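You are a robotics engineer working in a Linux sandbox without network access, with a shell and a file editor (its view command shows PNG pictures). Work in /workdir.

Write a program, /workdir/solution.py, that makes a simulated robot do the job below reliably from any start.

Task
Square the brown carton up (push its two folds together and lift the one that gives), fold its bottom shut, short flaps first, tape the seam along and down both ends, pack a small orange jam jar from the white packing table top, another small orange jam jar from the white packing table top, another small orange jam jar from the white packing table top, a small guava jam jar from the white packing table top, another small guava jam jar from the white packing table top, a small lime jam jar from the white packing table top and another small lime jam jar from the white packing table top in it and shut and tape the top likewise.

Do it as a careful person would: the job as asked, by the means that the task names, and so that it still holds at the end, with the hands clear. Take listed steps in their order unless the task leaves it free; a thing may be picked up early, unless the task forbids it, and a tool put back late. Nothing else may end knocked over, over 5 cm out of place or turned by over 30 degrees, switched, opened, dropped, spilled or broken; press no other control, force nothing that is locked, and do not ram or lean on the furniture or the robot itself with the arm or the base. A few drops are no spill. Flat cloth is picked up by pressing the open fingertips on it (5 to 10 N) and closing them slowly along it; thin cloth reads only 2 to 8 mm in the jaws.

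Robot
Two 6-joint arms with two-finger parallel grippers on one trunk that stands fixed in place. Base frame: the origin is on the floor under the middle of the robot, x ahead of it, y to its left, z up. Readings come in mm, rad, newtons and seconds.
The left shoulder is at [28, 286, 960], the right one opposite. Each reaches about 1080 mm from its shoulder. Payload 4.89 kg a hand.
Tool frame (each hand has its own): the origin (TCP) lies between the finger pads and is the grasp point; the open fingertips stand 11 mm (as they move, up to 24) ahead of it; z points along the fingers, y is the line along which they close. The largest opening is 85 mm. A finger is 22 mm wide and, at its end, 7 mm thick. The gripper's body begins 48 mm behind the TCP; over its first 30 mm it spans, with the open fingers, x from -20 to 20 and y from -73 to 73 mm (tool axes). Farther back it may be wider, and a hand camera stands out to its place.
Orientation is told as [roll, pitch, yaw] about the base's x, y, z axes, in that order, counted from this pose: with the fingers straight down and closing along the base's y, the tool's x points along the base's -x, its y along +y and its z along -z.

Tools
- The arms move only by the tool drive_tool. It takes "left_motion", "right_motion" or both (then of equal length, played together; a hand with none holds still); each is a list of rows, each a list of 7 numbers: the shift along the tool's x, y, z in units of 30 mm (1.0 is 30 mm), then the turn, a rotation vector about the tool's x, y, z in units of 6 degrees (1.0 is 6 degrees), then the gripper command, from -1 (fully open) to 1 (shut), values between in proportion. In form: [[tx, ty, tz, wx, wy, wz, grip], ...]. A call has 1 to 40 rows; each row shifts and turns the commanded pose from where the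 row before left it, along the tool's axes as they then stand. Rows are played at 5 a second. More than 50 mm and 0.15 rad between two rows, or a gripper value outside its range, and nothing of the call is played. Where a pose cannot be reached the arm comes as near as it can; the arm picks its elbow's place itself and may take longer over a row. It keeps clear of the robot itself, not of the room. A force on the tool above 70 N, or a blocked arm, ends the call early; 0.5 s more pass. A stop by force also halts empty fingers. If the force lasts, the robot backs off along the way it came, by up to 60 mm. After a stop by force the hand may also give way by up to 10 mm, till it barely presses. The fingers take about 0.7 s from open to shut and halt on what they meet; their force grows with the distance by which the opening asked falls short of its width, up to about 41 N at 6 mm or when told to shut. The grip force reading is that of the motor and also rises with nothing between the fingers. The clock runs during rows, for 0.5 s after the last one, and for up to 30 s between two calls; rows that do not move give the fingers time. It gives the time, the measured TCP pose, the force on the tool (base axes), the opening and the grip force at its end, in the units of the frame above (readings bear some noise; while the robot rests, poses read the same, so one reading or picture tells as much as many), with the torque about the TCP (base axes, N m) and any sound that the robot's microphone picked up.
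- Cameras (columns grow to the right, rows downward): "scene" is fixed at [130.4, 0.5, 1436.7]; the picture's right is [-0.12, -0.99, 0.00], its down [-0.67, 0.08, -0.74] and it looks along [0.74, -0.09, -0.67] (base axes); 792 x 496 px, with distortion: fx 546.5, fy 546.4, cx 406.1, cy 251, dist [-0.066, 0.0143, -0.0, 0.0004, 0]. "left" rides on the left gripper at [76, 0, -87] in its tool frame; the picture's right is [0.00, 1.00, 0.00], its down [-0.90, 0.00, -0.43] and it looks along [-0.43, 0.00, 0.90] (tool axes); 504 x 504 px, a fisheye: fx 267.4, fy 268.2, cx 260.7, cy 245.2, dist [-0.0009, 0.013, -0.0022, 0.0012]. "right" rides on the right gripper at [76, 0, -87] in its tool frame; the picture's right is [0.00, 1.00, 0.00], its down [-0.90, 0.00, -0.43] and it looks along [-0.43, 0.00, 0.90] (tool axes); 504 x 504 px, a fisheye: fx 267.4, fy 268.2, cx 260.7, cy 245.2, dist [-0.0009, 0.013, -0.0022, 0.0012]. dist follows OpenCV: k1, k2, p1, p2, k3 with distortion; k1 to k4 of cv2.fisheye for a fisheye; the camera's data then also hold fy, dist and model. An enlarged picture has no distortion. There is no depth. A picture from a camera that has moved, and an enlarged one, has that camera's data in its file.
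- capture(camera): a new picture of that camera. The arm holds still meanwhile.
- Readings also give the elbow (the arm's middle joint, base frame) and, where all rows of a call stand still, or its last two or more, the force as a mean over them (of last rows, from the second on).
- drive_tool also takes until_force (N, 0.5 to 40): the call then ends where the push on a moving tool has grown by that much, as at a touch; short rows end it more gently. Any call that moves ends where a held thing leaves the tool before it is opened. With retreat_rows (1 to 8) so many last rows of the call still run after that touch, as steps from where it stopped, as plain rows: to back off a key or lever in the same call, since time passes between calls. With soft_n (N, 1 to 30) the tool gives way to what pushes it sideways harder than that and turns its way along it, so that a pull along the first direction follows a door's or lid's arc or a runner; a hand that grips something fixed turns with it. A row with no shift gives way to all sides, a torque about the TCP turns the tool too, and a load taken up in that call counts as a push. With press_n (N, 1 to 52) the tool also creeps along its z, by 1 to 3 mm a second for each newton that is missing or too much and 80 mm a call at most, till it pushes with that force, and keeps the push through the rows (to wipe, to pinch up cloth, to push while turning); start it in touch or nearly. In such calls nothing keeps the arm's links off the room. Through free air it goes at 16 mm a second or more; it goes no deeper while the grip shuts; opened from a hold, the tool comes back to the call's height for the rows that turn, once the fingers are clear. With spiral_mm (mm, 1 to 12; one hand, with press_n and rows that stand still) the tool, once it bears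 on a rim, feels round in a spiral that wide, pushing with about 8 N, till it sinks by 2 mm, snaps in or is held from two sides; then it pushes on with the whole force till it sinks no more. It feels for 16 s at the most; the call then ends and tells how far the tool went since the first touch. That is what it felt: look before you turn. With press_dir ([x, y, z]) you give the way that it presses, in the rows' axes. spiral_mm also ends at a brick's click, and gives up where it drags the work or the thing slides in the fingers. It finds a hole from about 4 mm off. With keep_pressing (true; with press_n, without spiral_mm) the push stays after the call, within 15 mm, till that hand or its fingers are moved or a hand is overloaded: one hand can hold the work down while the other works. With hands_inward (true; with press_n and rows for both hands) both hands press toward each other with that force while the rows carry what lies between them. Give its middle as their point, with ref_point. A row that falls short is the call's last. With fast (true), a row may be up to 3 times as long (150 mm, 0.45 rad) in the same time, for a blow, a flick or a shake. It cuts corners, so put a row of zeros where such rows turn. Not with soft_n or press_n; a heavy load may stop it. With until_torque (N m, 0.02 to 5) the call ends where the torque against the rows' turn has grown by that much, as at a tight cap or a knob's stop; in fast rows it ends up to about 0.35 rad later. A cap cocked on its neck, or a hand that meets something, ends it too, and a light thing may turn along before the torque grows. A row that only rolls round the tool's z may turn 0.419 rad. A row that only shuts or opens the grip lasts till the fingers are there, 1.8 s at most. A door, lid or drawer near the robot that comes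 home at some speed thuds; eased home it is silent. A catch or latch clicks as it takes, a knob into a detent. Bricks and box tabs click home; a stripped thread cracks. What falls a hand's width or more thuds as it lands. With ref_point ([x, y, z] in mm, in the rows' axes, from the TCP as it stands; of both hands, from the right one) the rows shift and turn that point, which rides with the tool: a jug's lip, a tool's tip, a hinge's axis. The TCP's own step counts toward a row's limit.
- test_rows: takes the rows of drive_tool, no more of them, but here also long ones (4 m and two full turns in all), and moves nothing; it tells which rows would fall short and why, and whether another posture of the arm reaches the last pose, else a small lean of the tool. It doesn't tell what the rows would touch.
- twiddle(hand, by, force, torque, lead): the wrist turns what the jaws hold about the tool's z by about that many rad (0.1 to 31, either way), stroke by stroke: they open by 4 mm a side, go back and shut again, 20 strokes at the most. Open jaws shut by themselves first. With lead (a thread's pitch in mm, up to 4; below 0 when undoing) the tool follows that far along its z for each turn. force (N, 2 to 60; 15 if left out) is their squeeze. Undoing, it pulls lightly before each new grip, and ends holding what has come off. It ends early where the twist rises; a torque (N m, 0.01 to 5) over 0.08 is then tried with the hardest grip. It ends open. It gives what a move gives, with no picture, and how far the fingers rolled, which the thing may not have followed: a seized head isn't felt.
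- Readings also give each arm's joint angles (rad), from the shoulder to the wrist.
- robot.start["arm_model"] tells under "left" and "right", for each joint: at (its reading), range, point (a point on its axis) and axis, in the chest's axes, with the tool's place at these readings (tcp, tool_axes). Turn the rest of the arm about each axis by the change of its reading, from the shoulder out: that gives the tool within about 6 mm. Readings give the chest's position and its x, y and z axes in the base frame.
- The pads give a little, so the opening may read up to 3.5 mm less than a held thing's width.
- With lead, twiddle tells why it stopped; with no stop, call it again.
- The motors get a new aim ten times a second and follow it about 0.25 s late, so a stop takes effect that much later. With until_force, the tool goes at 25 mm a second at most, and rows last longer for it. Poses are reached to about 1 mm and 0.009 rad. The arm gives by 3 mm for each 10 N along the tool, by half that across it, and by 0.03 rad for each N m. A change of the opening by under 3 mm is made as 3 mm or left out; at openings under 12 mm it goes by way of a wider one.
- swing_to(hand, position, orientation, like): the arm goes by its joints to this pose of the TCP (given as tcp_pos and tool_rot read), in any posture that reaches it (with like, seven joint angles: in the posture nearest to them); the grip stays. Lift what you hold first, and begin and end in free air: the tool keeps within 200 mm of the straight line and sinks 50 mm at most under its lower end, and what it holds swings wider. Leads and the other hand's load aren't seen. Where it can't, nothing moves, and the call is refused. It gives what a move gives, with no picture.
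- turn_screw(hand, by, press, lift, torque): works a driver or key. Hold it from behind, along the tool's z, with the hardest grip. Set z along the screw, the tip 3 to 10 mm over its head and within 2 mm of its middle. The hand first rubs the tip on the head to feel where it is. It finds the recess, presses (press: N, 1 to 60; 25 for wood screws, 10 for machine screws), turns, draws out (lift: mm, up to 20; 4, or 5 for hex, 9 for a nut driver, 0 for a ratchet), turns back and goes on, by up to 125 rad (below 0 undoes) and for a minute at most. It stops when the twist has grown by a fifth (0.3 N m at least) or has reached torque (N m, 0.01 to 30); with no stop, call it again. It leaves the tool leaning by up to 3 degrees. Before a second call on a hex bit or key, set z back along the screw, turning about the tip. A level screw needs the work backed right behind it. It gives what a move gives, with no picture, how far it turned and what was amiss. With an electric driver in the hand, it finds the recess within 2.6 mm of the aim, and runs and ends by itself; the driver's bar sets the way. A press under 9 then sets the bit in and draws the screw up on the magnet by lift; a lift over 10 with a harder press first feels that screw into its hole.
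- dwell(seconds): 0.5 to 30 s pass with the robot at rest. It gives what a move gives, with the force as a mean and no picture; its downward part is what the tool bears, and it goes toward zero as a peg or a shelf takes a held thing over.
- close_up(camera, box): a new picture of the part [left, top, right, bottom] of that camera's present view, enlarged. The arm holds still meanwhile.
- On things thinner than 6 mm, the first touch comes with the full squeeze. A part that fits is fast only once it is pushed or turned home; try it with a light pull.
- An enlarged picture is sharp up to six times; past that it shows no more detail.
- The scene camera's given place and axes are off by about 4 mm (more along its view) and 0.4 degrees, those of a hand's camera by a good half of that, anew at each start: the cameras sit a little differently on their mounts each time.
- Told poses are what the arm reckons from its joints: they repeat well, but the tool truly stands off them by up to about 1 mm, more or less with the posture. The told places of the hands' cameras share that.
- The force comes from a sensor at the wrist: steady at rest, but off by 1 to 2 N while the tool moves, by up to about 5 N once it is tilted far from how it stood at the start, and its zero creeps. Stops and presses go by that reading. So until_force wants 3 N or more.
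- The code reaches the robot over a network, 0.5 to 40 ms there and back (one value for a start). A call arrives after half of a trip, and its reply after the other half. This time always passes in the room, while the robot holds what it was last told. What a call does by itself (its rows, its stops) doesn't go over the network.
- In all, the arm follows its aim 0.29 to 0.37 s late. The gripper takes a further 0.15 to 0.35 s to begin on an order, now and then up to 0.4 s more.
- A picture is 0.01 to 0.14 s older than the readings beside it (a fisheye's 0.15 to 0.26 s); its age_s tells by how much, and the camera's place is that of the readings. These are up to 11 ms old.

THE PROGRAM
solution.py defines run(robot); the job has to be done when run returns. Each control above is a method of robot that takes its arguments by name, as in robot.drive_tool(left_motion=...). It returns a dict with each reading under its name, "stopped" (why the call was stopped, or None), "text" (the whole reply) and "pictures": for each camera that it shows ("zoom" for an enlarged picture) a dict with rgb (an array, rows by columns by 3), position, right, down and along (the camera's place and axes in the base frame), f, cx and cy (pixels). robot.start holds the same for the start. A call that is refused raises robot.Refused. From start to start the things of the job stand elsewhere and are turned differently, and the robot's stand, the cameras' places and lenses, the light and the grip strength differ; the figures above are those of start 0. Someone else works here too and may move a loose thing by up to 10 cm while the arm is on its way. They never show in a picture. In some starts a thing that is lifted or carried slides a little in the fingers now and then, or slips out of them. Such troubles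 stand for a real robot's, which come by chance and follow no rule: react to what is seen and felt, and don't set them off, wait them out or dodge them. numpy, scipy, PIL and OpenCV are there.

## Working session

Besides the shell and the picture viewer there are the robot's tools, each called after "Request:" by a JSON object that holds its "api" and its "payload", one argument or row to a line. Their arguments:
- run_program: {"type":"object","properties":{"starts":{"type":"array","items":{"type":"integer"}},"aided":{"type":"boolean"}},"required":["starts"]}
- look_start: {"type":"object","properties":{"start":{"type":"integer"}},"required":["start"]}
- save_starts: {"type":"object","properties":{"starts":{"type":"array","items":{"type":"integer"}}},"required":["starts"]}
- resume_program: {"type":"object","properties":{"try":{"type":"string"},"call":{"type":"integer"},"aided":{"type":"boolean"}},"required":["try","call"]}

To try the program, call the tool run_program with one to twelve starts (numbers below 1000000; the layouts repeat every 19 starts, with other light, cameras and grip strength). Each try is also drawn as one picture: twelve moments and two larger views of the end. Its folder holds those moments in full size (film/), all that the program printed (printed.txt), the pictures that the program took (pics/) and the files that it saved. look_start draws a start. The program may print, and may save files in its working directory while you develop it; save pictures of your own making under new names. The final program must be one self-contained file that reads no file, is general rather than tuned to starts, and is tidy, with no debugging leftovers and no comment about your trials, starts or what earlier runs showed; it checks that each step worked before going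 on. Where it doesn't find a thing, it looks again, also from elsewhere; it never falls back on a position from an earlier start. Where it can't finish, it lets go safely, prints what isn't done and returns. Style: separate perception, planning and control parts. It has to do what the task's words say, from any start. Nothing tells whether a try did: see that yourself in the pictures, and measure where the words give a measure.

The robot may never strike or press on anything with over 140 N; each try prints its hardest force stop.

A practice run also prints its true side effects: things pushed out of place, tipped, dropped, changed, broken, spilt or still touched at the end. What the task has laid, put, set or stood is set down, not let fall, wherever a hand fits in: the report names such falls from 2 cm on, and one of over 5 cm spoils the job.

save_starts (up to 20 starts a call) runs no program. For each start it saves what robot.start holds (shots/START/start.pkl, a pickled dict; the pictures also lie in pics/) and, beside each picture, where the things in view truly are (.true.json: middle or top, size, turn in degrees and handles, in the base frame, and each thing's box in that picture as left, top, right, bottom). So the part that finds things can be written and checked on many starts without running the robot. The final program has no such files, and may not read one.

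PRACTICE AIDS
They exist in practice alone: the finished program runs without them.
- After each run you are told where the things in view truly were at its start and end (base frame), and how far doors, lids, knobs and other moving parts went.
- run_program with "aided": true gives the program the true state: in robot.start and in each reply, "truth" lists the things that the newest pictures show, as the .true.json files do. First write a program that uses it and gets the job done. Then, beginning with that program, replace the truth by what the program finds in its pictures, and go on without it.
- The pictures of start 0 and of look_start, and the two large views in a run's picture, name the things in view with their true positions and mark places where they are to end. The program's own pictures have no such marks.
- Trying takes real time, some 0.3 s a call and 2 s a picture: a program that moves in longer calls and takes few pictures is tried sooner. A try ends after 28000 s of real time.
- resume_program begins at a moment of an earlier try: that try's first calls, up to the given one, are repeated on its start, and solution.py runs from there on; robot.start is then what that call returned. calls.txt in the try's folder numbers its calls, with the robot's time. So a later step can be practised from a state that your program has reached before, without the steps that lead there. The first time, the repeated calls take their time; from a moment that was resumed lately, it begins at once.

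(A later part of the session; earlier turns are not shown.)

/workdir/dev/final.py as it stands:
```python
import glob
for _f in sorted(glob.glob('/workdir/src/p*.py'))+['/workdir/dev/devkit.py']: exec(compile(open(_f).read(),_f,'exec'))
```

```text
truly, at the start (base frame, mm): brown carton middle [390.0, -235.0, 742.0], turned -90.0 degrees; small orange jam jar middle [278.0, -543.0, 766.0], turned -101.0 degrees; brown carton inside top [353.0, -235.0, 813.0], turned -90.0 degrees; small orange jam jar middle [317.0, -618.0, 766.0], turned -90.0 degrees; small orange jam jar middle [356.0, -543.0, 766.0], turned -79.0 degrees; small guava jam jar middle [434.0, -543.0, 766.0], turned -90.0 degrees; small guava jam jar middle [395.0, -618.0, 766.0], turned -101.0 degrees; small lime jam jar middle [512.0, -543.0, 766.0], turned -101.0 degrees; small lime jam jar middle [473.0, -618.0, 766.0], turned -79.0 degrees; ice pop mould middle [400.0, -769.0, 942.0], turned -86.0 degrees; ice pop mould middle [485.0, -803.0, 942.0], turned -96.0 degrees; ice pop mould middle [485.0, -871.0, 942.0], turned -83.0 degrees; brown carton right top flap middle [465.0, -410.0, 744.0], turned to -0.0 degrees (shut 90.0, open 0.0); red tape gun middle [414.0, -33.0, 769.0], turned 5.0 degrees; brown carton right wall middle [390.0, -410.0, 744.0], turned to 2.0 degrees (shut 90.0, open 0.0); brown carton back top flap middle [469.0, -375.0, 751.0], turned to 0.0 degrees (shut 90.0, open 0.0)
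truly, at the end (base frame, mm): brown carton middle [485.0, -269.0, 785.0], turned -141.0 degrees; brown carton right top flap middle [388.0, -257.0, 824.0], turned to 90.0 degrees (shut 90.0, open 0.0); brown carton left top flap middle [497.0, -166.0, 824.0], turned to 90.0 degrees (shut 90.0, open 0.0); brown carton back top flap middle [422.0, -181.0, 828.0], turned to 90.3 degrees (shut 90.0, open 0.0); brown carton left wall middle [526.0, -145.0, 785.0], turned to 92.5 degrees (shut 90.0, open 0.0); brown carton right wall middle [359.0, -278.0, 785.0], turned to 92.5 degrees (shut 90.0, open 0.0); brown carton front top flap middle [463.0, -242.0, 828.0], turned to 90.3 degrees (shut 90.0, open 0.0); red tape gun middle [423.0, -32.0, 769.0], turned 5.0 degrees; brown carton back wall middle [400.0, -154.0, 785.0], turned to 87.5 degrees (shut 90.0, open 0.0); carton leaflet middle [699.0, -315.0, 873.0], turned -90.0 degrees
truly, parts that move: brown carton right top flap turns from 90 (shut) to 0 (open) degrees: -0 at the start, -97.2 to 103.2 on the way, 90 at the end; brown carton right wall turns from 90 (shut) to 0 (open) degrees: 2 at the start, 2 to 92.6 on the way, 92.5 at the end; brown carton back top flap turns from 90 (shut) to 0 (open) degrees: 0 at the start, -95.6 to 90.7 on the way, 90.3 at the end; brown carton back wall turns from 90 (shut) to 0 (open) degrees: 178 at the start, 45 to 178 on the way, 87.5 at the end; brown carton back bottom flap turns from 90 (shut) to 0 (open) degrees: 0 at the start, -1.5 to 90.7 on the way, 90 at the end; brown carton front top flap turns from 90 (shut) to 0 (open) degrees: 0 at the start, -97.3 to 90.3 on the way, 90.3 at the end; brown carton left bottom flap turns from 90 (shut) to 0 (open) degrees: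 0 at the start, -2.6 to 103.4 on the way, 89.7 at the end; brown carton left wall turns from 90 (shut) to 0 (open) degrees: 2 at the start, 2 to 135 on the way, 92.5 at the end
The carton is packed and taped.

start 104: the program ran to its end; ended at 849 s after 486 calls; force stops 0; side effects: none; picture: runs/070_start104/film.png
truly, at the start (base frame, mm): small orange jam jar middle [692.0, -157.0, 766.0], turned -49.0 degrees; brown carton inside top [464.0, 37.0, 813.0], turned -53.0 degrees; small orange jam jar middle [719.0, -223.0, 766.0], turned -59.0 degrees; small orange jam jar middle [636.0, -190.0, 766.0], turned -55.0 degrees; small guava jam jar middle [771.0, -76.0, 766.0], turned -33.0 degrees; small guava jam jar middle [794.0, -157.0, 766.0], turned -73.0 degrees; small lime jam jar middle [866.0, -108.0, 766.0], turned -65.0 degrees; small lime jam jar middle [802.0, -8.0, 766.0], turned -37.0 degrees; carton leaflet middle [782.0, 267.0, 873.0], turned -45.0 degrees; brown carton left top flap middle [533.0, 132.0, 748.0], turned to 0.0 degrees (shut 90.0, open 0.0); brown carton front top flap middle [557.0, 106.0, 742.0], turned to 0.0 degrees (shut 90.0, open 0.0); brown carton right bottom flap middle [538.0, -126.0, 744.0], turned to -0.0 degrees (shut 90.0, open 0.0); brown carton back bottom flap middle [514.0, -100.0, 751.0], turned to 0.0 degrees (shut 90.0, open 0.0); red tape gun middle [396.0, 273.0, 769.0], turned 49.0 degrees; brown carton left wall middle [473.0, 87.0, 748.0], turned to 2.0 degrees (shut 90.0, open 0.0); brown carton back top flap middle [640.0, -6.0, 751.0], turned to 0.0 degrees (shut 90.0, open 0.0)
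truly, at the end (base frame, mm): brown carton middle [570.0, 17.0, 785.0], turned -119.0 degrees; small orange jam jar middle [544.0, 124.0, 773.0], turned 155.0 degrees; small orange jam jar middle [496.0, 112.0, 773.0], turned -150.0 degrees; small guava jam jar middle [508.0, 55.0, 769.0], turned 106.0 degrees; small lime jam jar middle [565.0, 73.0, 773.0], turned -20.0 degrees; small lime jam jar middle [523.0, -2.0, 773.0], turned -80.0 degrees; brown carton back top flap middle [471.0, 78.0, 851.0], turned to 50.3 degrees (shut 90.0, open 0.0); brown carton left top flap middle [541.0, 117.0, 825.0], turned to 88.5 degrees (shut 90.0, open 0.0); brown carton front top flap middle [546.0, 30.0, 852.0], turned to 48.8 degrees (shut 90.0, open 0.0); brown carton back wall middle [447.0, 91.0, 785.0], turned to 87.7 degrees (shut 90.0, open 0.0); brown carton right top flap middle [475.0, -9.0, 825.0], turned to 88.5 degrees (shut 90.0, open 0.0); brown carton left wall middle [560.0, 147.0, 785.0], turned to 92.3 degrees (shut 90.0, open 0.0); red tape gun middle [414.0, 228.0, 786.0], turned 59.0 degrees; brown carton right wall middle [457.0, -40.0, 785.0], turned to 92.3 degrees (shut 90.0, open 0.0); brown carton left bottom flap middle [541.0, 117.0, 745.0], turned to 89.7 degrees (shut 90.0, open 0.0); brown carton front bottom flap middle [538.0, 34.0, 742.0], turned to 90.0 degrees (shut 90.0, open 0.0)
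truly, parts that move: brown carton left top flap turns from 90 (shut) to 0 (open) degrees: 0 at the start, -97.7 to 103.7 on the way, 88.5 at the end; brown carton front top flap turns from 90 (shut) to 0 (open) degrees: 0 at the start, -96.7 to 88.8 on the way, 48.8 at the end; brown carton right bottom flap turns from 90 (shut) to 0 (open) degrees: -0 at the start, -0 to 102.7 on the way, 89.7 at the end; brown carton back bottom flap turns from 90 (shut) to 0 (open) degrees: 0 at the start, -1.5 to 90.7 on the way, 90 at the end; brown carton left wall turns from 90 (shut) to 0 (open) degrees: 2 at the start, 2 to 135 on the way, 92.3 at the end; brown carton back top flap turns from 90 (shut) to 0 (open) degrees: 0 at the start, -96.9 to 90.7 on the way, 50.3 at the end; brown carton right wall turns from 90 (shut) to 0 (open) degrees: 2 at the start, 2 to 135 on the way, 92.3 at the end; brown carton back wall turns from 90 (shut) to 0 (open) degrees: 178 at the start, 45 to 178 on the way, 87.7 at the end
Trying again, as the right hand has lost what it held.
Trying again, as the gun is not found.
Trying again, as the gun is not found.
Trying again, as the gun is not found.
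Trying again, as the gun is not found.
Given up, as the gun is not found. Not done: fold the top shut and tape it; leave the tape gun in its place.

start 105: the program ran to its end; ended at 803 s after 440 calls; force stops 0; side effects: none; picture: runs/070_start105/film.png
truly, at the start (base frame, mm): small orange jam jar middle [651.0, -68.0, 766.0], turned -61.0 degrees; brown carton inside top [540.0, 184.0, 813.0], turned -51.0 degrees; small orange jam jar middle [735.0, -28.0, 766.0], turned -46.0 degrees; small orange jam jar middle [751.0, -128.0, 766.0], turned -38.0 degrees; small guava jam jar middle [793.0, -73.0, 766.0], turned -78.0 degrees; small guava jam jar middle [783.0, 38.0, 766.0], turned -41.0 degrees; small lime jam jar middle [875.0, 3.0, 766.0], turned -9.0 degrees; small lime jam jar middle [839.0, 80.0, 766.0], turned -70.0 degrees; ice pop mould middle [933.0, -155.0, 942.0], turned -41.0 degrees; carton leaflet middle [808.0, 324.0, 873.0], turned -45.0 degrees; brown carton left top flap middle [604.0, 282.0, 748.0], turned to 0.0 degrees (shut 90.0, open 0.0); brown carton front top flap middle [630.0, 258.0, 742.0], turned to 0.0 degrees (shut 90.0, open 0.0); brown carton left wall middle [546.0, 235.0, 748.0], turned to 2.0 degrees (shut 90.0, open 0.0); ice pop mould middle [981.0, -203.0, 942.0], turned -48.0 degrees; brown carton back top flap middle [718.0, 149.0, 751.0], turned to 0.0 degrees (shut 90.0, open 0.0); brown carton left bottom flap middle [488.0, 187.0, 748.0], turned to 0.0 degrees (shut 90.0, open 0.0)
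truly, at the end (base frame, mm): brown carton middle [580.0, 144.0, 785.0], turned -109.0 degrees; brown carton left top flap middle [535.0, 239.0, 824.0], turned to 90.0 degrees (shut 90.0, open 0.0); brown carton right top flap middle [491.0, 103.0, 824.0], turned to 90.0 degrees (shut 90.0, open 0.0); brown carton right wall middle [478.0, 70.0, 785.0], turned to 92.5 degrees (shut 90.0, open 0.0); brown carton left wall middle [548.0, 272.0, 785.0], turned to 92.5 degrees (shut 90.0, open 0.0); brown carton back top flap middle [480.0, 186.0, 828.0], turned to 90.3 degrees (shut 90.0, open 0.0); brown carton front top flap middle [546.0, 156.0, 828.0], turned to 90.0 degrees (shut 90.0, open 0.0); carton leaflet middle [808.0, 324.0, 873.0], turned -45.0 degrees; red tape gun middle [434.0, 385.0, 769.0], turned 50.0 degrees; brown carton back wall middle [446.0, 197.0, 785.0], turned to 87.5 degrees (shut 90.0, open 0.0)
truly, parts that move: brown carton left top flap turns from 90 (shut) to 0 (open) degrees: 0 at the start, -94.9 to 102.3 on the way, 90 at the end; brown carton front top flap turns from 90 (shut) to 0 (open) degrees: 0 at the start, -95.5 to 90 on the way, 90 at the end; brown carton left wall turns from 90 (shut) to 0 (open) degrees: 2 at the start, 2 to 135 on the way, 92.5 at the end; brown carton back top flap turns from 90 (shut) to 0 (open) degrees: 0 at the start, -93.9 to 90.7 on the way, 90.3 at the end; brown carton left bottom flap turns from 90 (shut) to 0 (open) degrees: 0 at the start, -3.2 to 105 on the way, 89.7 at the end; brown carton front bottom flap turns from 90 (shut) to 0 (open) degrees: 0 at the start, -1.5 to 90 on the way, 90 at the end; brown carton right bottom flap turns from 90 (shut) to 0 (open) degrees: -0 at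 the start, -0 to 102.8 on the way, 89.7 at the end; brown carton back bottom flap turns from 90 (shut) to 0 (open) degrees: 0 at the start, -1.5 to 90.7 on the way, 90 at the end
The carton is packed and taped.

start 106: the program ran to its end; ended at 786 s after 436 calls; force stops 0; side effects: none; picture: runs/070_start106/film.png
truly, at the start (base frame, mm): brown carton middle [490.0, 51.0, 742.0], turned -49.0 degrees; small orange jam jar middle [700.0, -124.0, 766.0], turned -35.0 degrees; brown carton inside top [462.0, 27.0, 813.0], turned -49.0 degrees; small orange jam jar middle [644.0, -193.0, 766.0], turned -29.0 degrees; small orange jam jar middle [719.0, -217.0, 766.0], turned -62.0 degrees; small guava jam jar middle [790.0, -165.0, 766.0], turned -61.0 degrees; small guava jam jar middle [766.0, -68.0, 766.0], turned -67.0 degrees; small lime jam jar middle [868.0, -77.0, 766.0], turned -35.0 degrees; small lime jam jar middle [817.0, -22.0, 766.0], turned -56.0 degrees; brown carton left top flap middle [524.0, 127.0, 748.0], turned to 0.0 degrees (shut 90.0, open 0.0); red tape gun middle [386.0, 269.0, 769.0], turned 50.0 degrees; brown carton front top flap middle [550.0, 103.0, 742.0], turned to 0.0 degrees (shut 90.0, open 0.0); brown carton left wall middle [467.0, 78.0, 748.0], turned to 2.0 degrees (shut 90.0, open 0.0); brown carton back bottom flap middle [521.0, -106.0, 751.0], turned to 0.0 degrees (shut 90.0, open 0.0); carton leaflet middle [802.0, 194.0, 873.0], turned -44.0 degrees; brown carton back wall middle [581.0, -55.0, 751.0], turned to 178.0 degrees (shut 90.0, open 0.0)
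truly, at the end (base frame, mm): brown carton middle [539.0, 22.0, 785.0], turned -119.0 degrees; brown carton left top flap middle [511.0, 122.0, 824.0], turned to 90.0 degrees (shut 90.0, open 0.0); brown carton right top flap middle [445.0, -4.0, 824.0], turned to 90.0 degrees (shut 90.0, open 0.0); brown carton right wall middle [427.0, -35.0, 785.0], turned to 92.2 degrees (shut 90.0, open 0.0); brown carton left wall middle [529.0, 153.0, 785.0], turned to 92.2 degrees (shut 90.0, open 0.0); brown carton front top flap middle [508.0, 39.0, 828.0], turned to 90.3 degrees (shut 90.0, open 0.0); brown carton back top flap middle [447.0, 79.0, 828.0], turned to 90.3 degrees (shut 90.0, open 0.0); carton leaflet middle [802.0, 194.0, 873.0], turned -44.0 degrees; brown carton back wall middle [416.0, 96.0, 785.0], turned to 87.8 degrees (shut 90.0, open 0.0); red tape gun middle [391.0, 277.0, 769.0], turned 52.0 degrees
truly, parts that move: brown carton left top flap turns from 90 (shut) to 0 (open) degrees: 0 at the start, -96.8 to 103.1 on the way, 90 at the end; brown carton front top flap turns from 90 (shut) to 0 (open) degrees: 0 at the start, -96.3 to 90.3 on the way, 90.3 at the end; brown carton left wall turns from 90 (shut) to 0 (open) degrees: 2 at the start, 2 to 135 on the way, 92.2 at the end; brown carton back bottom flap turns from 90 (shut) to 0 (open) degrees: 0 at the start, -1.5 to 90.7 on the way, 90 at the end; brown carton back wall turns from 90 (shut) to 0 (open) degrees: 178 at the start, 45 to 178 on the way, 87.8 at the end; brown carton right bottom flap turns from 90 (shut) to 0 (open) degrees: -0 at the start, -0 to 103.4 on the way, 89.7 at the end; brown carton left bottom flap turns from 90 (shut) to 0 (open) degrees: 0 at the start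, -1.1 to 104.9 on the way, 89.7 at the end; brown carton back top flap turns from 90 (shut) to 0 (open) degrees: 0 at the start, -95.6 to 90.7 on the way, 90.3 at the end
The carton is packed and taped.

start 107: the program ran to its end; ended at 823 s after 458 calls; force stops 0; side effects: none; picture: runs/070_start107/film.png
truly, at the start (base frame, mm): brown carton middle [582.0, 14.0, 742.0], turned -35.0 degrees; small orange jam jar middle [832.0, -280.0, 766.0], turned -36.0 degrees; brown carton inside top [560.0, -16.0, 813.0], turned -35.0 degrees; small orange jam jar middle [811.0, -145.0, 766.0], turned -53.0 degrees; small orange jam jar middle [767.0, -218.0, 766.0], turned -56.0 degrees; small guava jam jar middle [903.0, -209.0, 766.0], turned -46.0 degrees; small guava jam jar middle [848.0, -90.0, 766.0], turned -47.0 degrees; small lime jam jar middle [899.0, -42.0, 766.0], turned -34.0 degrees; small lime jam jar middle [975.0, -122.0, 766.0], turned -31.0 degrees; brown carton left top flap middle [596.0, 96.0, 748.0], turned to 0.0 degrees (shut 90.0, open 0.0); brown carton front top flap middle [627.0, 78.0, 742.0], turned to 0.0 degrees (shut 90.0, open 0.0); red tape gun middle [492.0, 234.0, 769.0], turned 50.0 degrees; brown carton left wall middle [553.0, 34.0, 748.0], turned to 2.0 degrees (shut 90.0, open 0.0); brown carton back top flap middle [741.0, -2.0, 751.0], turned to 0.0 degrees (shut 90.0, open 0.0); brown carton left bottom flap middle [510.0, -27.0, 748.0], turned to 0.0 degrees (shut 90.0, open 0.0); brown carton front bottom flap middle [536.0, -50.0, 742.0], turned to 0.0 degrees (shut 90.0, open 0.0)
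truly, at the end (base frame, mm): brown carton middle [643.0, -13.0, 785.0], turned -119.0 degrees; brown carton left top flap middle [615.0, 88.0, 824.0], turned to 90.0 degrees (shut 90.0, open 0.0); brown carton right top flap middle [549.0, -39.0, 824.0], turned to 90.0 degrees (shut 90.0, open 0.0); brown carton right wall middle [530.0, -69.0, 785.0], turned to 92.5 degrees (shut 90.0, open 0.0); brown carton left wall middle [633.0, 118.0, 785.0], turned to 92.5 degrees (shut 90.0, open 0.0); brown carton front top flap middle [612.0, 4.0, 828.0], turned to 90.3 degrees (shut 90.0, open 0.0); brown carton back top flap middle [552.0, 45.0, 828.0], turned to 90.3 degrees (shut 90.0, open 0.0); brown carton back wall middle [520.0, 62.0, 785.0], turned to 87.5 degrees (shut 90.0, open 0.0); carton leaflet middle [927.0, 168.0, 873.0], turned -39.0 degrees; red tape gun middle [495.0, 241.0, 769.0], turned 51.0 degrees
truly, parts that move: brown carton left top flap turns from 90 (shut) to 0 (open) degrees: 0 at the start, -95.8 to 101.7 on the way, 90 at the end; brown carton front top flap turns from 90 (shut) to 0 (open) degrees: 0 at the start, -94.4 to 90.3 on the way, 90.3 at the end; brown carton left wall turns from 90 (shut) to 0 (open) degrees: 2 at the start, 2 to 135 on the way, 92.5 at the end; brown carton back top flap turns from 90 (shut) to 0 (open) degrees: 0 at the start, -95 to 90.7 on the way, 90.3 at the end; brown carton left bottom flap turns from 90 (shut) to 0 (open) degrees: 0 at the start, -1 to 104.1 on the way, 89.7 at the end; brown carton front bottom flap turns from 90 (shut) to 0 (open) degrees: 0 at the start, -1.5 to 90.3 on the way, 90 at the end; brown carton right bottom flap turns from 90 (shut) to 0 (open) degrees: -0 at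 the start, -0 to 102.7 on the way, 89.8 at the end; brown carton back bottom flap turns from 90 (shut) to 0 (open) degrees: 0 at the start, -1.5 to 90.7 on the way, 90 at the end
The carton is packed and taped.

start 108: the program ran to its end; ended at 742 s after 400 calls; force stops 0; side effects: none; picture: runs/070_start108/film.png
truly, at the start (base frame, mm): brown carton middle [390.0, -285.0, 742.0], turned -90.0 degrees; small orange jam jar middle [278.0, -593.0, 766.0], turned -101.0 degrees; brown carton inside top [353.0, -285.0, 813.0], turned -90.0 degrees; small orange jam jar middle [317.0, -668.0, 766.0], turned -90.0 degrees; small orange jam jar middle [356.0, -593.0, 766.0], turned -79.0 degrees; small guava jam jar middle [395.0, -668.0, 766.0], turned -101.0 degrees; small guava jam jar middle [434.0, -593.0, 766.0], turned -90.0 degrees; small lime jam jar middle [512.0, -593.0, 766.0], turned -101.0 degrees; small lime jam jar middle [473.0, -668.0, 766.0], turned -79.0 degrees; ice pop mould middle [400.0, -887.0, 942.0], turned -93.0 degrees; ice pop mould middle [400.0, -955.0, 942.0], turned -88.0 degrees; ice pop mould middle [400.0, -819.0, 942.0], turned -86.0 degrees; red tape gun middle [414.0, -83.0, 769.0], turned 5.0 degrees; ice pop mould middle [485.0, -921.0, 942.0], turned -83.0 degrees; ice pop mould middle [485.0, -853.0, 942.0], turned -96.0 degrees; brown carton left top flap middle [465.0, -250.0, 748.0], turned to 0.0 degrees (shut 90.0, open 0.0)
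truly, at the end (base frame, mm): brown carton middle [497.0, -314.0, 785.0], turned -143.0 degrees; brown carton right top flap middle [400.0, -299.0, 824.0], turned to 90.0 degrees (shut 90.0, open 0.0); brown carton left top flap middle [512.0, -211.0, 824.0], turned to 90.0 degrees (shut 90.0, open 0.0); brown carton left wall middle [542.0, -190.0, 785.0], turned to 92.4 degrees (shut 90.0, open 0.0); brown carton front top flap middle [476.0, -285.0, 828.0], turned to 90.3 degrees (shut 90.0, open 0.0); brown carton right wall middle [371.0, -319.0, 785.0], turned to 92.4 degrees (shut 90.0, open 0.0); brown carton back top flap middle [437.0, -224.0, 828.0], turned to 90.3 degrees (shut 90.0, open 0.0); red tape gun middle [423.0, -80.0, 769.0], turned 6.0 degrees; brown carton back wall middle [415.0, -195.0, 785.0], turned to 87.6 degrees (shut 90.0, open 0.0); carton leaflet middle [699.0, -365.0, 873.0], turned -90.0 degrees
truly, parts that move: brown carton left top flap turns from 90 (shut) to 0 (open) degrees: 0 at the start, -96.9 to 102.9 on the way, 90 at the end; brown carton back top flap turns from 90 (shut) to 0 (open) degrees: 0 at the start, -95.4 to 90.7 on the way, 90.3 at the end; brown carton back wall turns from 90 (shut) to 0 (open) degrees: 178 at the start, 45 to 178 on the way, 87.6 at the end; brown carton right wall turns from 90 (shut) to 0 (open) degrees: 2 at the start, 2 to 92.6 on the way, 92.4 at the end; brown carton front top flap turns from 90 (shut) to 0 (open) degrees: 0 at the start, -96 to 90.3 on the way, 90.3 at the end; brown carton back bottom flap turns from 90 (shut) to 0 (open) degrees: 0 at the start, -1.5 to 90.7 on the way, 90 at the end; brown carton right bottom flap turns from 90 (shut) to 0 (open) degrees: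 -0 at the start, -0 to 103.1 on the way, 89.7 at the end; brown carton left bottom flap turns from 90 (shut) to 0 (open) degrees: 0 at the start, -0.8 to 102.8 on the way, 89.7 at the end
The carton is packed and taped.

start 109: the program ran to its end; ended at 859 s after 462 calls; force stops 0; side effects: none; picture: runs/070_start109/film.png
truly, at the start (base frame, mm): small orange jam jar middle [692.0, -195.0, 766.0], turned -55.0 degrees; brown carton inside top [557.0, 45.0, 813.0], turned -49.0 degrees; small orange jam jar middle [783.0, -178.0, 766.0], turned -50.0 degrees; small orange jam jar middle [744.0, -242.0, 766.0], turned -53.0 degrees; small guava jam jar middle [848.0, -156.0, 766.0], turned -43.0 degrees; small guava jam jar middle [802.0, -106.0, 766.0], turned -43.0 degrees; small lime jam jar middle [879.0, -47.0, 766.0], turned -76.0 degrees; small lime jam jar middle [958.0, -77.0, 766.0], turned -37.0 degrees; brown carton left wall middle [562.0, 96.0, 748.0], turned to 2.0 degrees (shut 90.0, open 0.0); brown carton left top flap middle [619.0, 145.0, 748.0], turned to 0.0 degrees (shut 90.0, open 0.0); brown carton left bottom flap middle [506.0, 47.0, 748.0], turned to 0.0 degrees (shut 90.0, open 0.0); brown carton front top flap middle [645.0, 121.0, 742.0], turned to 0.0 degrees (shut 90.0, open 0.0); brown carton front bottom flap middle [526.0, 18.0, 742.0], turned to 0.0 degrees (shut 90.0, open 0.0); red tape gun middle [457.0, 269.0, 769.0], turned 50.0 degrees; brown carton back wall middle [677.0, -37.0, 751.0], turned to 178.0 degrees (shut 90.0, open 0.0); brown carton back top flap middle [736.0, 15.0, 751.0], turned to 0.0 degrees (shut 90.0, open 0.0)
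truly, at the end (base frame, mm): brown carton middle [644.0, 13.0, 785.0], turned -119.0 degrees; brown carton left top flap middle [615.0, 114.0, 824.0], turned to 90.0 degrees (shut 90.0, open 0.0); brown carton right top flap middle [550.0, -13.0, 824.0], turned to 90.0 degrees (shut 90.0, open 0.0); brown carton right wall middle [531.0, -43.0, 785.0], turned to 92.4 degrees (shut 90.0, open 0.0); brown carton left wall middle [634.0, 144.0, 785.0], turned to 92.4 degrees (shut 90.0, open 0.0); brown carton front top flap middle [613.0, 31.0, 828.0], turned to 90.3 degrees (shut 90.0, open 0.0); brown carton back top flap middle [552.0, 70.0, 828.0], turned to 90.3 degrees (shut 90.0, open 0.0); carton leaflet middle [873.0, 230.0, 873.0], turned -44.0 degrees; brown carton back wall middle [521.0, 88.0, 785.0], turned to 87.6 degrees (shut 90.0, open 0.0); red tape gun middle [461.0, 273.0, 769.0], turned 51.0 degrees
truly, parts that move: brown carton left wall turns from 90 (shut) to 0 (open) degrees: 2 at the start, 2 to 135 on the way, 92.4 at the end; brown carton left top flap turns from 90 (shut) to 0 (open) degrees: 0 at the start, -99 to 103.1 on the way, 90 at the end; brown carton left bottom flap turns from 90 (shut) to 0 (open) degrees: 0 at the start, -2.9 to 105.4 on the way, 89.7 at the end; brown carton front top flap turns from 90 (shut) to 0 (open) degrees: 0 at the start, -97.4 to 90.3 on the way, 90.3 at the end; brown carton front bottom flap turns from 90 (shut) to 0 (open) degrees: 0 at the start, -1.5 to 90.2 on the way, 90 at the end; brown carton back wall turns from 90 (shut) to 0 (open) degrees: 178 at the start, 45 to 178 on the way, 87.6 at the end; brown carton back top flap turns from 90 (shut) to 0 (open) degrees: 0 at the start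, -96.4 to 90.7 on the way, 90.3 at the end; brown carton right bottom flap turns from 90 (shut) to 0 (open) degrees: -0 at the start, -0 to 103.5 on the way, 89.7 at the end
The carton is packed and taped.

start 110: the program ran to its end; ended at 771 s after 417 calls; force stops 0; side effects: none; picture: runs/070_start110/film.png
truly, at the start (base frame, mm): small orange jam jar middle [736.0, -170.0, 766.0], turned -63.0 degrees; brown carton inside top [454.0, 96.0, 813.0], turned -21.0 degrees; small orange jam jar middle [645.0, -130.0, 766.0], turned -41.0 degrees; small orange jam jar middle [704.0, -49.0, 766.0], turned -49.0 degrees; small guava jam jar middle [808.0, -101.0, 766.0], turned -62.0 degrees; small guava jam jar middle [750.0, 2.0, 766.0], turned -73.0 degrees; small lime jam jar middle [850.0, -31.0, 766.0], turned -17.0 degrees; small lime jam jar middle [817.0, 49.0, 766.0], turned -56.0 degrees; carton leaflet middle [787.0, 276.0, 873.0], turned -45.0 degrees; ice pop mould middle [897.0, -190.0, 942.0], turned -41.0 degrees; brown carton back top flap middle [626.0, 155.0, 751.0], turned to 0.0 degrees (shut 90.0, open 0.0); ice pop mould middle [945.0, -238.0, 942.0], turned -48.0 degrees; brown carton right top flap middle [658.0, 139.0, 744.0], turned to -0.0 degrees (shut 90.0, open 0.0); churn leaflet middle [946.0, 501.0, 873.0], turned 135.0 degrees; brown carton front top flap middle [495.0, 204.0, 742.0], turned to 0.0 degrees (shut 90.0, open 0.0); ice pop mould middle [993.0, -286.0, 942.0], turned -43.0 degrees
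truly, at the end (base frame, mm): brown carton middle [558.0, 74.0, 785.0], turned -119.0 degrees; brown carton left top flap middle [530.0, 174.0, 824.0], turned to 90.0 degrees (shut 90.0, open 0.0); brown carton right top flap middle [464.0, 48.0, 824.0], turned to 90.0 degrees (shut 90.0, open 0.0); brown carton right wall middle [445.0, 17.0, 785.0], turned to 92.3 degrees (shut 90.0, open 0.0); brown carton left wall middle [548.0, 204.0, 785.0], turned to 92.3 degrees (shut 90.0, open 0.0); brown carton front top flap middle [527.0, 91.0, 828.0], turned to 90.3 degrees (shut 90.0, open 0.0); brown carton back top flap middle [467.0, 131.0, 828.0], turned to 90.3 degrees (shut 90.0, open 0.0); carton leaflet middle [787.0, 276.0, 873.0], turned -45.0 degrees; brown carton back wall middle [435.0, 148.0, 785.0], turned to 87.7 degrees (shut 90.0, open 0.0); red tape gun middle [389.0, 343.0, 769.0], turned 49.0 degrees
truly, parts that move: brown carton back top flap turns from 90 (shut) to 0 (open) degrees: 0 at the start, -94.3 to 90.7 on the way, 90.3 at the end; brown carton right top flap turns from 90 (shut) to 0 (open) degrees: -0 at the start, -97.8 to 101.8 on the way, 90 at the end; brown carton front top flap turns from 90 (shut) to 0 (open) degrees: 0 at the start, -96.7 to 90.3 on the way, 90.3 at the end; brown carton left top flap turns from 90 (shut) to 0 (open) degrees: 0 at the start, -97.5 to 102.7 on the way, 90 at the end; brown carton back wall turns from 90 (shut) to 0 (open) degrees: 178 at the start, 45 to 178 on the way, 87.7 at the end; brown carton left wall turns from 90 (shut) to 0 (open) degrees: 2 at the start, 2 to 135 on the way, 92.3 at the end; brown carton right bottom flap turns from 90 (shut) to 0 (open) degrees: -0 at the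 start, -0 to 102.3 on the way, 89.7 at the end; brown carton back bottom flap turns from 90 (shut) to 0 (open) degrees: 0 at the start, -1.5 to 90.7 on the way, 90 at the end
Trying again, as the right hand has lost what it held.
The carton is packed and taped.

start 111: the program ran to its end; ended at 803 s after 433 calls; force stops 0; side effects: none; picture: runs/070_start111/film.png
truly, at the start (base frame, mm): brown carton middle [462.0, -244.0, 742.0], turned -99.0 degrees; small orange jam jar middle [406.0, -520.0, 766.0], turned -75.0 degrees; brown carton inside top [426.0, -238.0, 813.0], turned -99.0 degrees; small orange jam jar middle [322.0, -505.0, 766.0], turned -94.0 degrees; small orange jam jar middle [324.0, -619.0, 766.0], turned -74.0 degrees; small guava jam jar middle [492.0, -521.0, 766.0], turned -81.0 degrees; small guava jam jar middle [408.0, -627.0, 766.0], turned -122.0 degrees; small lime jam jar middle [521.0, -613.0, 766.0], turned -78.0 degrees; small lime jam jar middle [557.0, -541.0, 766.0], turned -95.0 degrees; red tape gun middle [478.0, -30.0, 769.0], turned 6.0 degrees; ice pop mould middle [450.0, -837.0, 942.0], turned -93.0 degrees; ice pop mould middle [450.0, -769.0, 942.0], turned -86.0 degrees; brown carton left top flap middle [542.0, -221.0, 748.0], turned to 0.0 degrees (shut 90.0, open 0.0); brown carton left wall middle [468.0, -209.0, 748.0], turned to 2.0 degrees (shut 90.0, open 0.0); brown carton front top flap middle [540.0, -256.0, 742.0], turned to 0.0 degrees (shut 90.0, open 0.0); brown carton left bottom flap middle [394.0, -198.0, 748.0], turned to 0.0 degrees (shut 90.0, open 0.0)
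truly, at the end (base frame, mm): brown carton middle [501.0, -270.0, 785.0], turned -138.0 degrees; brown carton right top flap middle [403.0, -263.0, 824.0], turned to 90.0 degrees (shut 90.0, open 0.0); brown carton left top flap middle [507.0, -166.0, 824.0], turned to 90.0 degrees (shut 90.0, open 0.0); brown carton front top flap middle [477.0, -243.0, 828.0], turned to 90.3 degrees (shut 90.0, open 0.0); brown carton right wall middle [375.0, -286.0, 785.0], turned to 92.2 degrees (shut 90.0, open 0.0); brown carton left wall middle [534.0, -143.0, 785.0], turned to 92.2 degrees (shut 90.0, open 0.0); brown carton back top flap middle [433.0, -186.0, 828.0], turned to 90.3 degrees (shut 90.0, open 0.0); red tape gun middle [487.0, -28.0, 769.0], turned 6.0 degrees; brown carton back wall middle [409.0, -159.0, 785.0], turned to 87.8 degrees (shut 90.0, open 0.0); carton leaflet middle [705.0, -365.0, 873.0], turned -89.0 degrees; ice pop mould middle [450.0, -769.0, 942.0], turned -86.0 degrees
truly, parts that move: brown carton left top flap turns from 90 (shut) to 0 (open) degrees: 0 at the start, -96.7 to 102.8 on the way, 90 at the end; brown carton left wall turns from 90 (shut) to 0 (open) degrees: 2 at the start, 2 to 135 on the way, 92.2 at the end; brown carton front top flap turns from 90 (shut) to 0 (open) degrees: 0 at the start, -95.9 to 90.3 on the way, 90.3 at the end; brown carton left bottom flap turns from 90 (shut) to 0 (open) degrees: 0 at the start, -1.3 to 104 on the way, 89.7 at the end; brown carton back top flap turns from 90 (shut) to 0 (open) degrees: 0 at the start, -95.2 to 90.7 on the way, 90.3 at the end; brown carton back wall turns from 90 (shut) to 0 (open) degrees: 178 at the start, 45 to 178 on the way, 87.8 at the end; brown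 carton right wall turns from 90 (shut) to 0 (open) degrees: 2 at the start, 2 to 135 on the way, 92.2 at the end; brown carton back bottom flap turns from 90 (shut) to 0 (open) degrees: 0 at the start, -1.5 to 90.7 on the way, 90 at the end
The carton is packed and taped.
```

```bash
cd /workdir; cp solution.py /workdir/fallback_070.py; export OMP_NUM_THREADS=1; rm -f view/m.png; ls runs/070_start104/film | head -20; ls runs/070_start104/pics | tail -42 | tr '\n' ' '; cat dev/replay.py | head -50
```

```text
00_0s.png
01_71s.png
02_82s.png
03_130s.png
04_188s.png
05_238s.png
06_313s.png
07_374s.png
08_481s.png
09_669s.png
10_731s.png
11_849s.png
489_left.json 489_left.png 492_left.json 492_left.png 493_right.json 493_right.png 495_left.json 495_left.png 497_left.json 497_left.png 499_left.json 499_left.png 501_left.json 501_left.png 502_right.json 502_right.png 504_left.json 504_left.png 506_left.json 506_left.png 508_left.json 508_left.png 510_left.json 510_left.png 511_right.json 511_right.png 513_left.json 513_left.png 515_left.json 515_left.png 517_left.json 517_left.png 519_left.json 519_left.png 520_right.json 520_right.png 522_left.json 522_left.png 524_left.json 524_left.png 526_left.json 526_left.png # frame and mounts of an unaided run, by replaying its survey (cached)
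import sys,time,os,pickle; sys.path.insert(0,'/workdir/dev')
from final import *
class H:
    def __init__(s,R): s.frame=np.eye(4); s.robot=s; s.start={'pictures':{c:R.pic(R.d+f'/pics/000_{c}.png') for c in R.whites}}
    def chest(s): return inv(s.frame)@shift(0,0,960)
def replay(run):
    R=PicRun(run); f=f'/tmp/replay_{os.path.basename(R.d)}.pkl'
    if not os.path.exists(f):
        h=H(R); room=Room(h.chest()); sc=Scene(h,room); ids=R.ids(); ids=[i for i in ids if i[0]<3][-3:]+[i for i in ids if i[0]>=3 and i[1]!='scene']
        def take(n):
            out=[R.view(k,h.frame,c,mount=sc.mounts[c]) for k,c in ids[:n]]; del ids[:n]; return out
        sc.start_afresh(); V=take(5)
        sc.reframe(inv(h.frame)@LY.tframe(R.start%19),V); sc.survey(V,20)
        for _ in range(2): V+=take(2); sc.survey(V,20)
        sc.reframe(shift(z=740-h.frame[2,3]),V); V=sc.calibrate(V,sc.survey(V,.01)); sc.survey(V,.01)
        pickle.dump((h.frame,sc.mounts,sc.leaflet,sc.gun,sc.jars),open(f,'wb'))
    R.frame,R.mounts,R.leaflet,R.gun,R.jars=pickle.load(open(f,'rb'))
    R.v=lambda k: (lambda c: R.view(k,R.frame,c,mount=R.mounts[c]))(dict(R.ids())[k])
    return R
def overlay(v,c,col=(0,255,0)):
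    im=np.clip(v.rgb*1.2,0,255).astype(np.uint8).copy(); sh=carton_shape(c,(1,)*5); P=sh.pieces(sh.start); on=sh.shown(sh.start,v.place)
    for p,o in zip(v.project(P.mean(1)),on):
        if o: cv2.circle(im,tuple(np.rint(p).astype(int).tolist()),1,col,-1)
    return im
```

View /workdir/runs/070_start104/film.png

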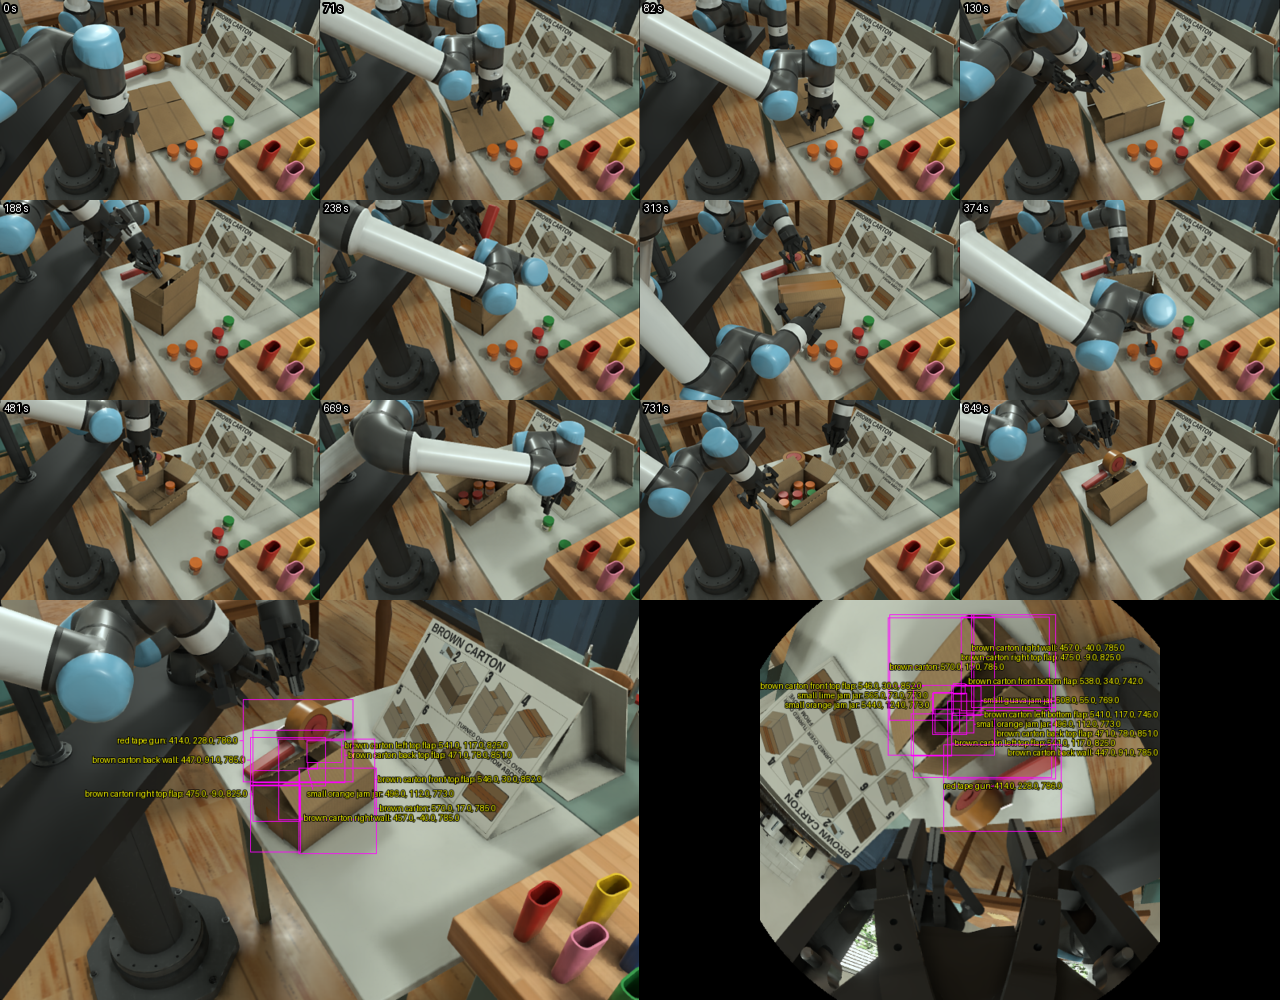

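```bash
cd /workdir && cmp solution.py fallback_070.py && echo same; cat dev/t_end.py; cat dev/t_packed.py; wc -l solution.py; export OMP_NUM_THREADS=1 OPENBLAS_NUM_THREADS=1; rm -f view/m.png; python dev/t_end.py 070 100 101 102 103 105 106
```

```text
same
# t_end.py RUN starts... : the last four hand pictures of unaided tries (tape from above and at both ends), cropped round the carton
import sys,glob,cv2,numpy as np
run=sys.argv[1]; rows=[]
for s in sys.argv[2:]:
    fs=sorted(glob.glob(f'runs/{run}_start{s}/pics/*.png'))[-4:]
    row=[]
    for f in fs:
        im=cv2.imread(f)[20:320,102:402]; im=np.clip(im*1.25,0,255).astype(np.uint8); im=cv2.resize(im,(250,250),interpolation=cv2.INTER_AREA)
        cv2.putText(im,f'{s} {f.split("/")[-1][:-4]}',(3,14),0,.5,(0,255,255),1); row.append(im)
    rows.append(np.hstack(row[1:]))
if len(rows)%2: rows.append(rows[0]*0)
cv2.imwrite('view/m.png',np.vstack([np.hstack(rows[i:i+2]) for i in range(0,len(rows),2)]))
# t_packed.py RUN starts... : per unaided try, the packed carton, the taped bottom and both ends of the taped top
import sys,glob,cv2,numpy as np
run=sys.argv[1]; rows=[]
def tile(f,s,box=(20,320,102,402)):
    im=cv2.imread(f)[box[0]:box[1],box[2]:box[3]]; im=np.clip(im*1.25,0,255).astype(np.uint8); im=cv2.resize(im,(166,166),interpolation=cv2.INTER_AREA)
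    cv2.putText(im,f'{s} {f.split("/")[-1][:5]}',(3,14),0,.5,(0,255,255),1); return im
for s in sys.argv[2:]:
    fs=sorted(glob.glob(f'runs/{run}_start{s}/pics/*.png')); sc=[i for i,f in enumerate(fs) if 'scene' in f]
    ids=[int(f.split('/')[-1][:3]) for f in fs]
    # the bottom's tape: the four pictures before the carry's approach, which follows the first long run of left pictures
    runs=[i for i in range(len(fs)-5) if all('left' in f for f in fs[i:i+6])]; k=next(i for i in sc if i>runs[0])
    rows.append(np.hstack([tile(fs[sc[-1]-3],s,(40,300,130,390))]+[tile(f,s) for f in (fs[k-4],fs[k-3])][:2]+[tile(f,s) for f in fs[-2:]][:0]))
while len(rows)%3: rows.append(rows[0]*0)
cv2.imwrite('view/m.png',np.vstack([np.hstack(rows[i:i+3]) for i in range(0,len(rows),3)]))
2816 solution.py
```

View /workdir/view/m.png

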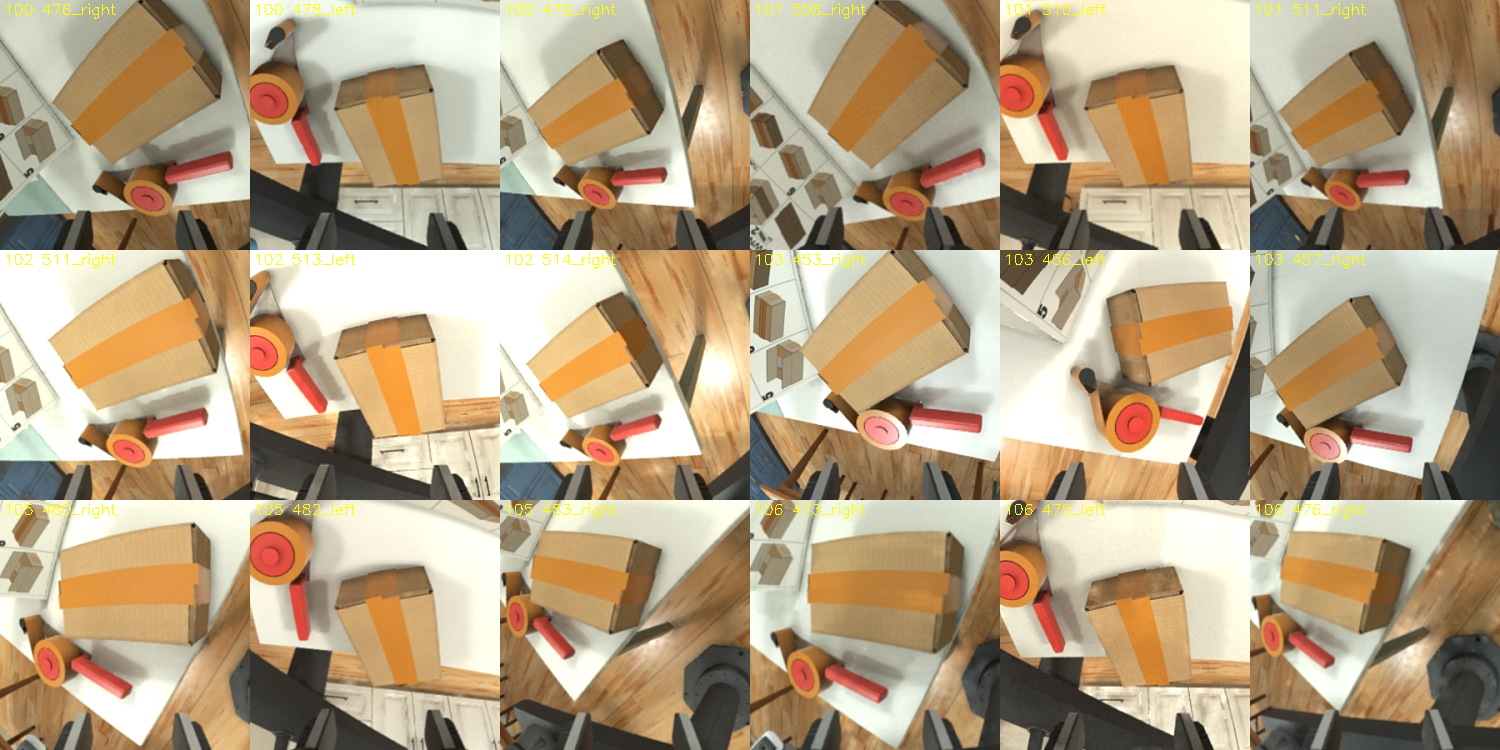

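```bash
cd /workdir && export OMP_NUM_THREADS=1 OPENBLAS_NUM_THREADS=1; rm -f view/m.png; python dev/t_end.py 070 107 108 109 110 111; cp view/m.png view/m1.png; rm view/m.png; python dev/t_packed.py 070 100 101 102 103 105 106 107 108 109 110 111; cp view/m.png view/m2.png
```

```text
(no output)
```

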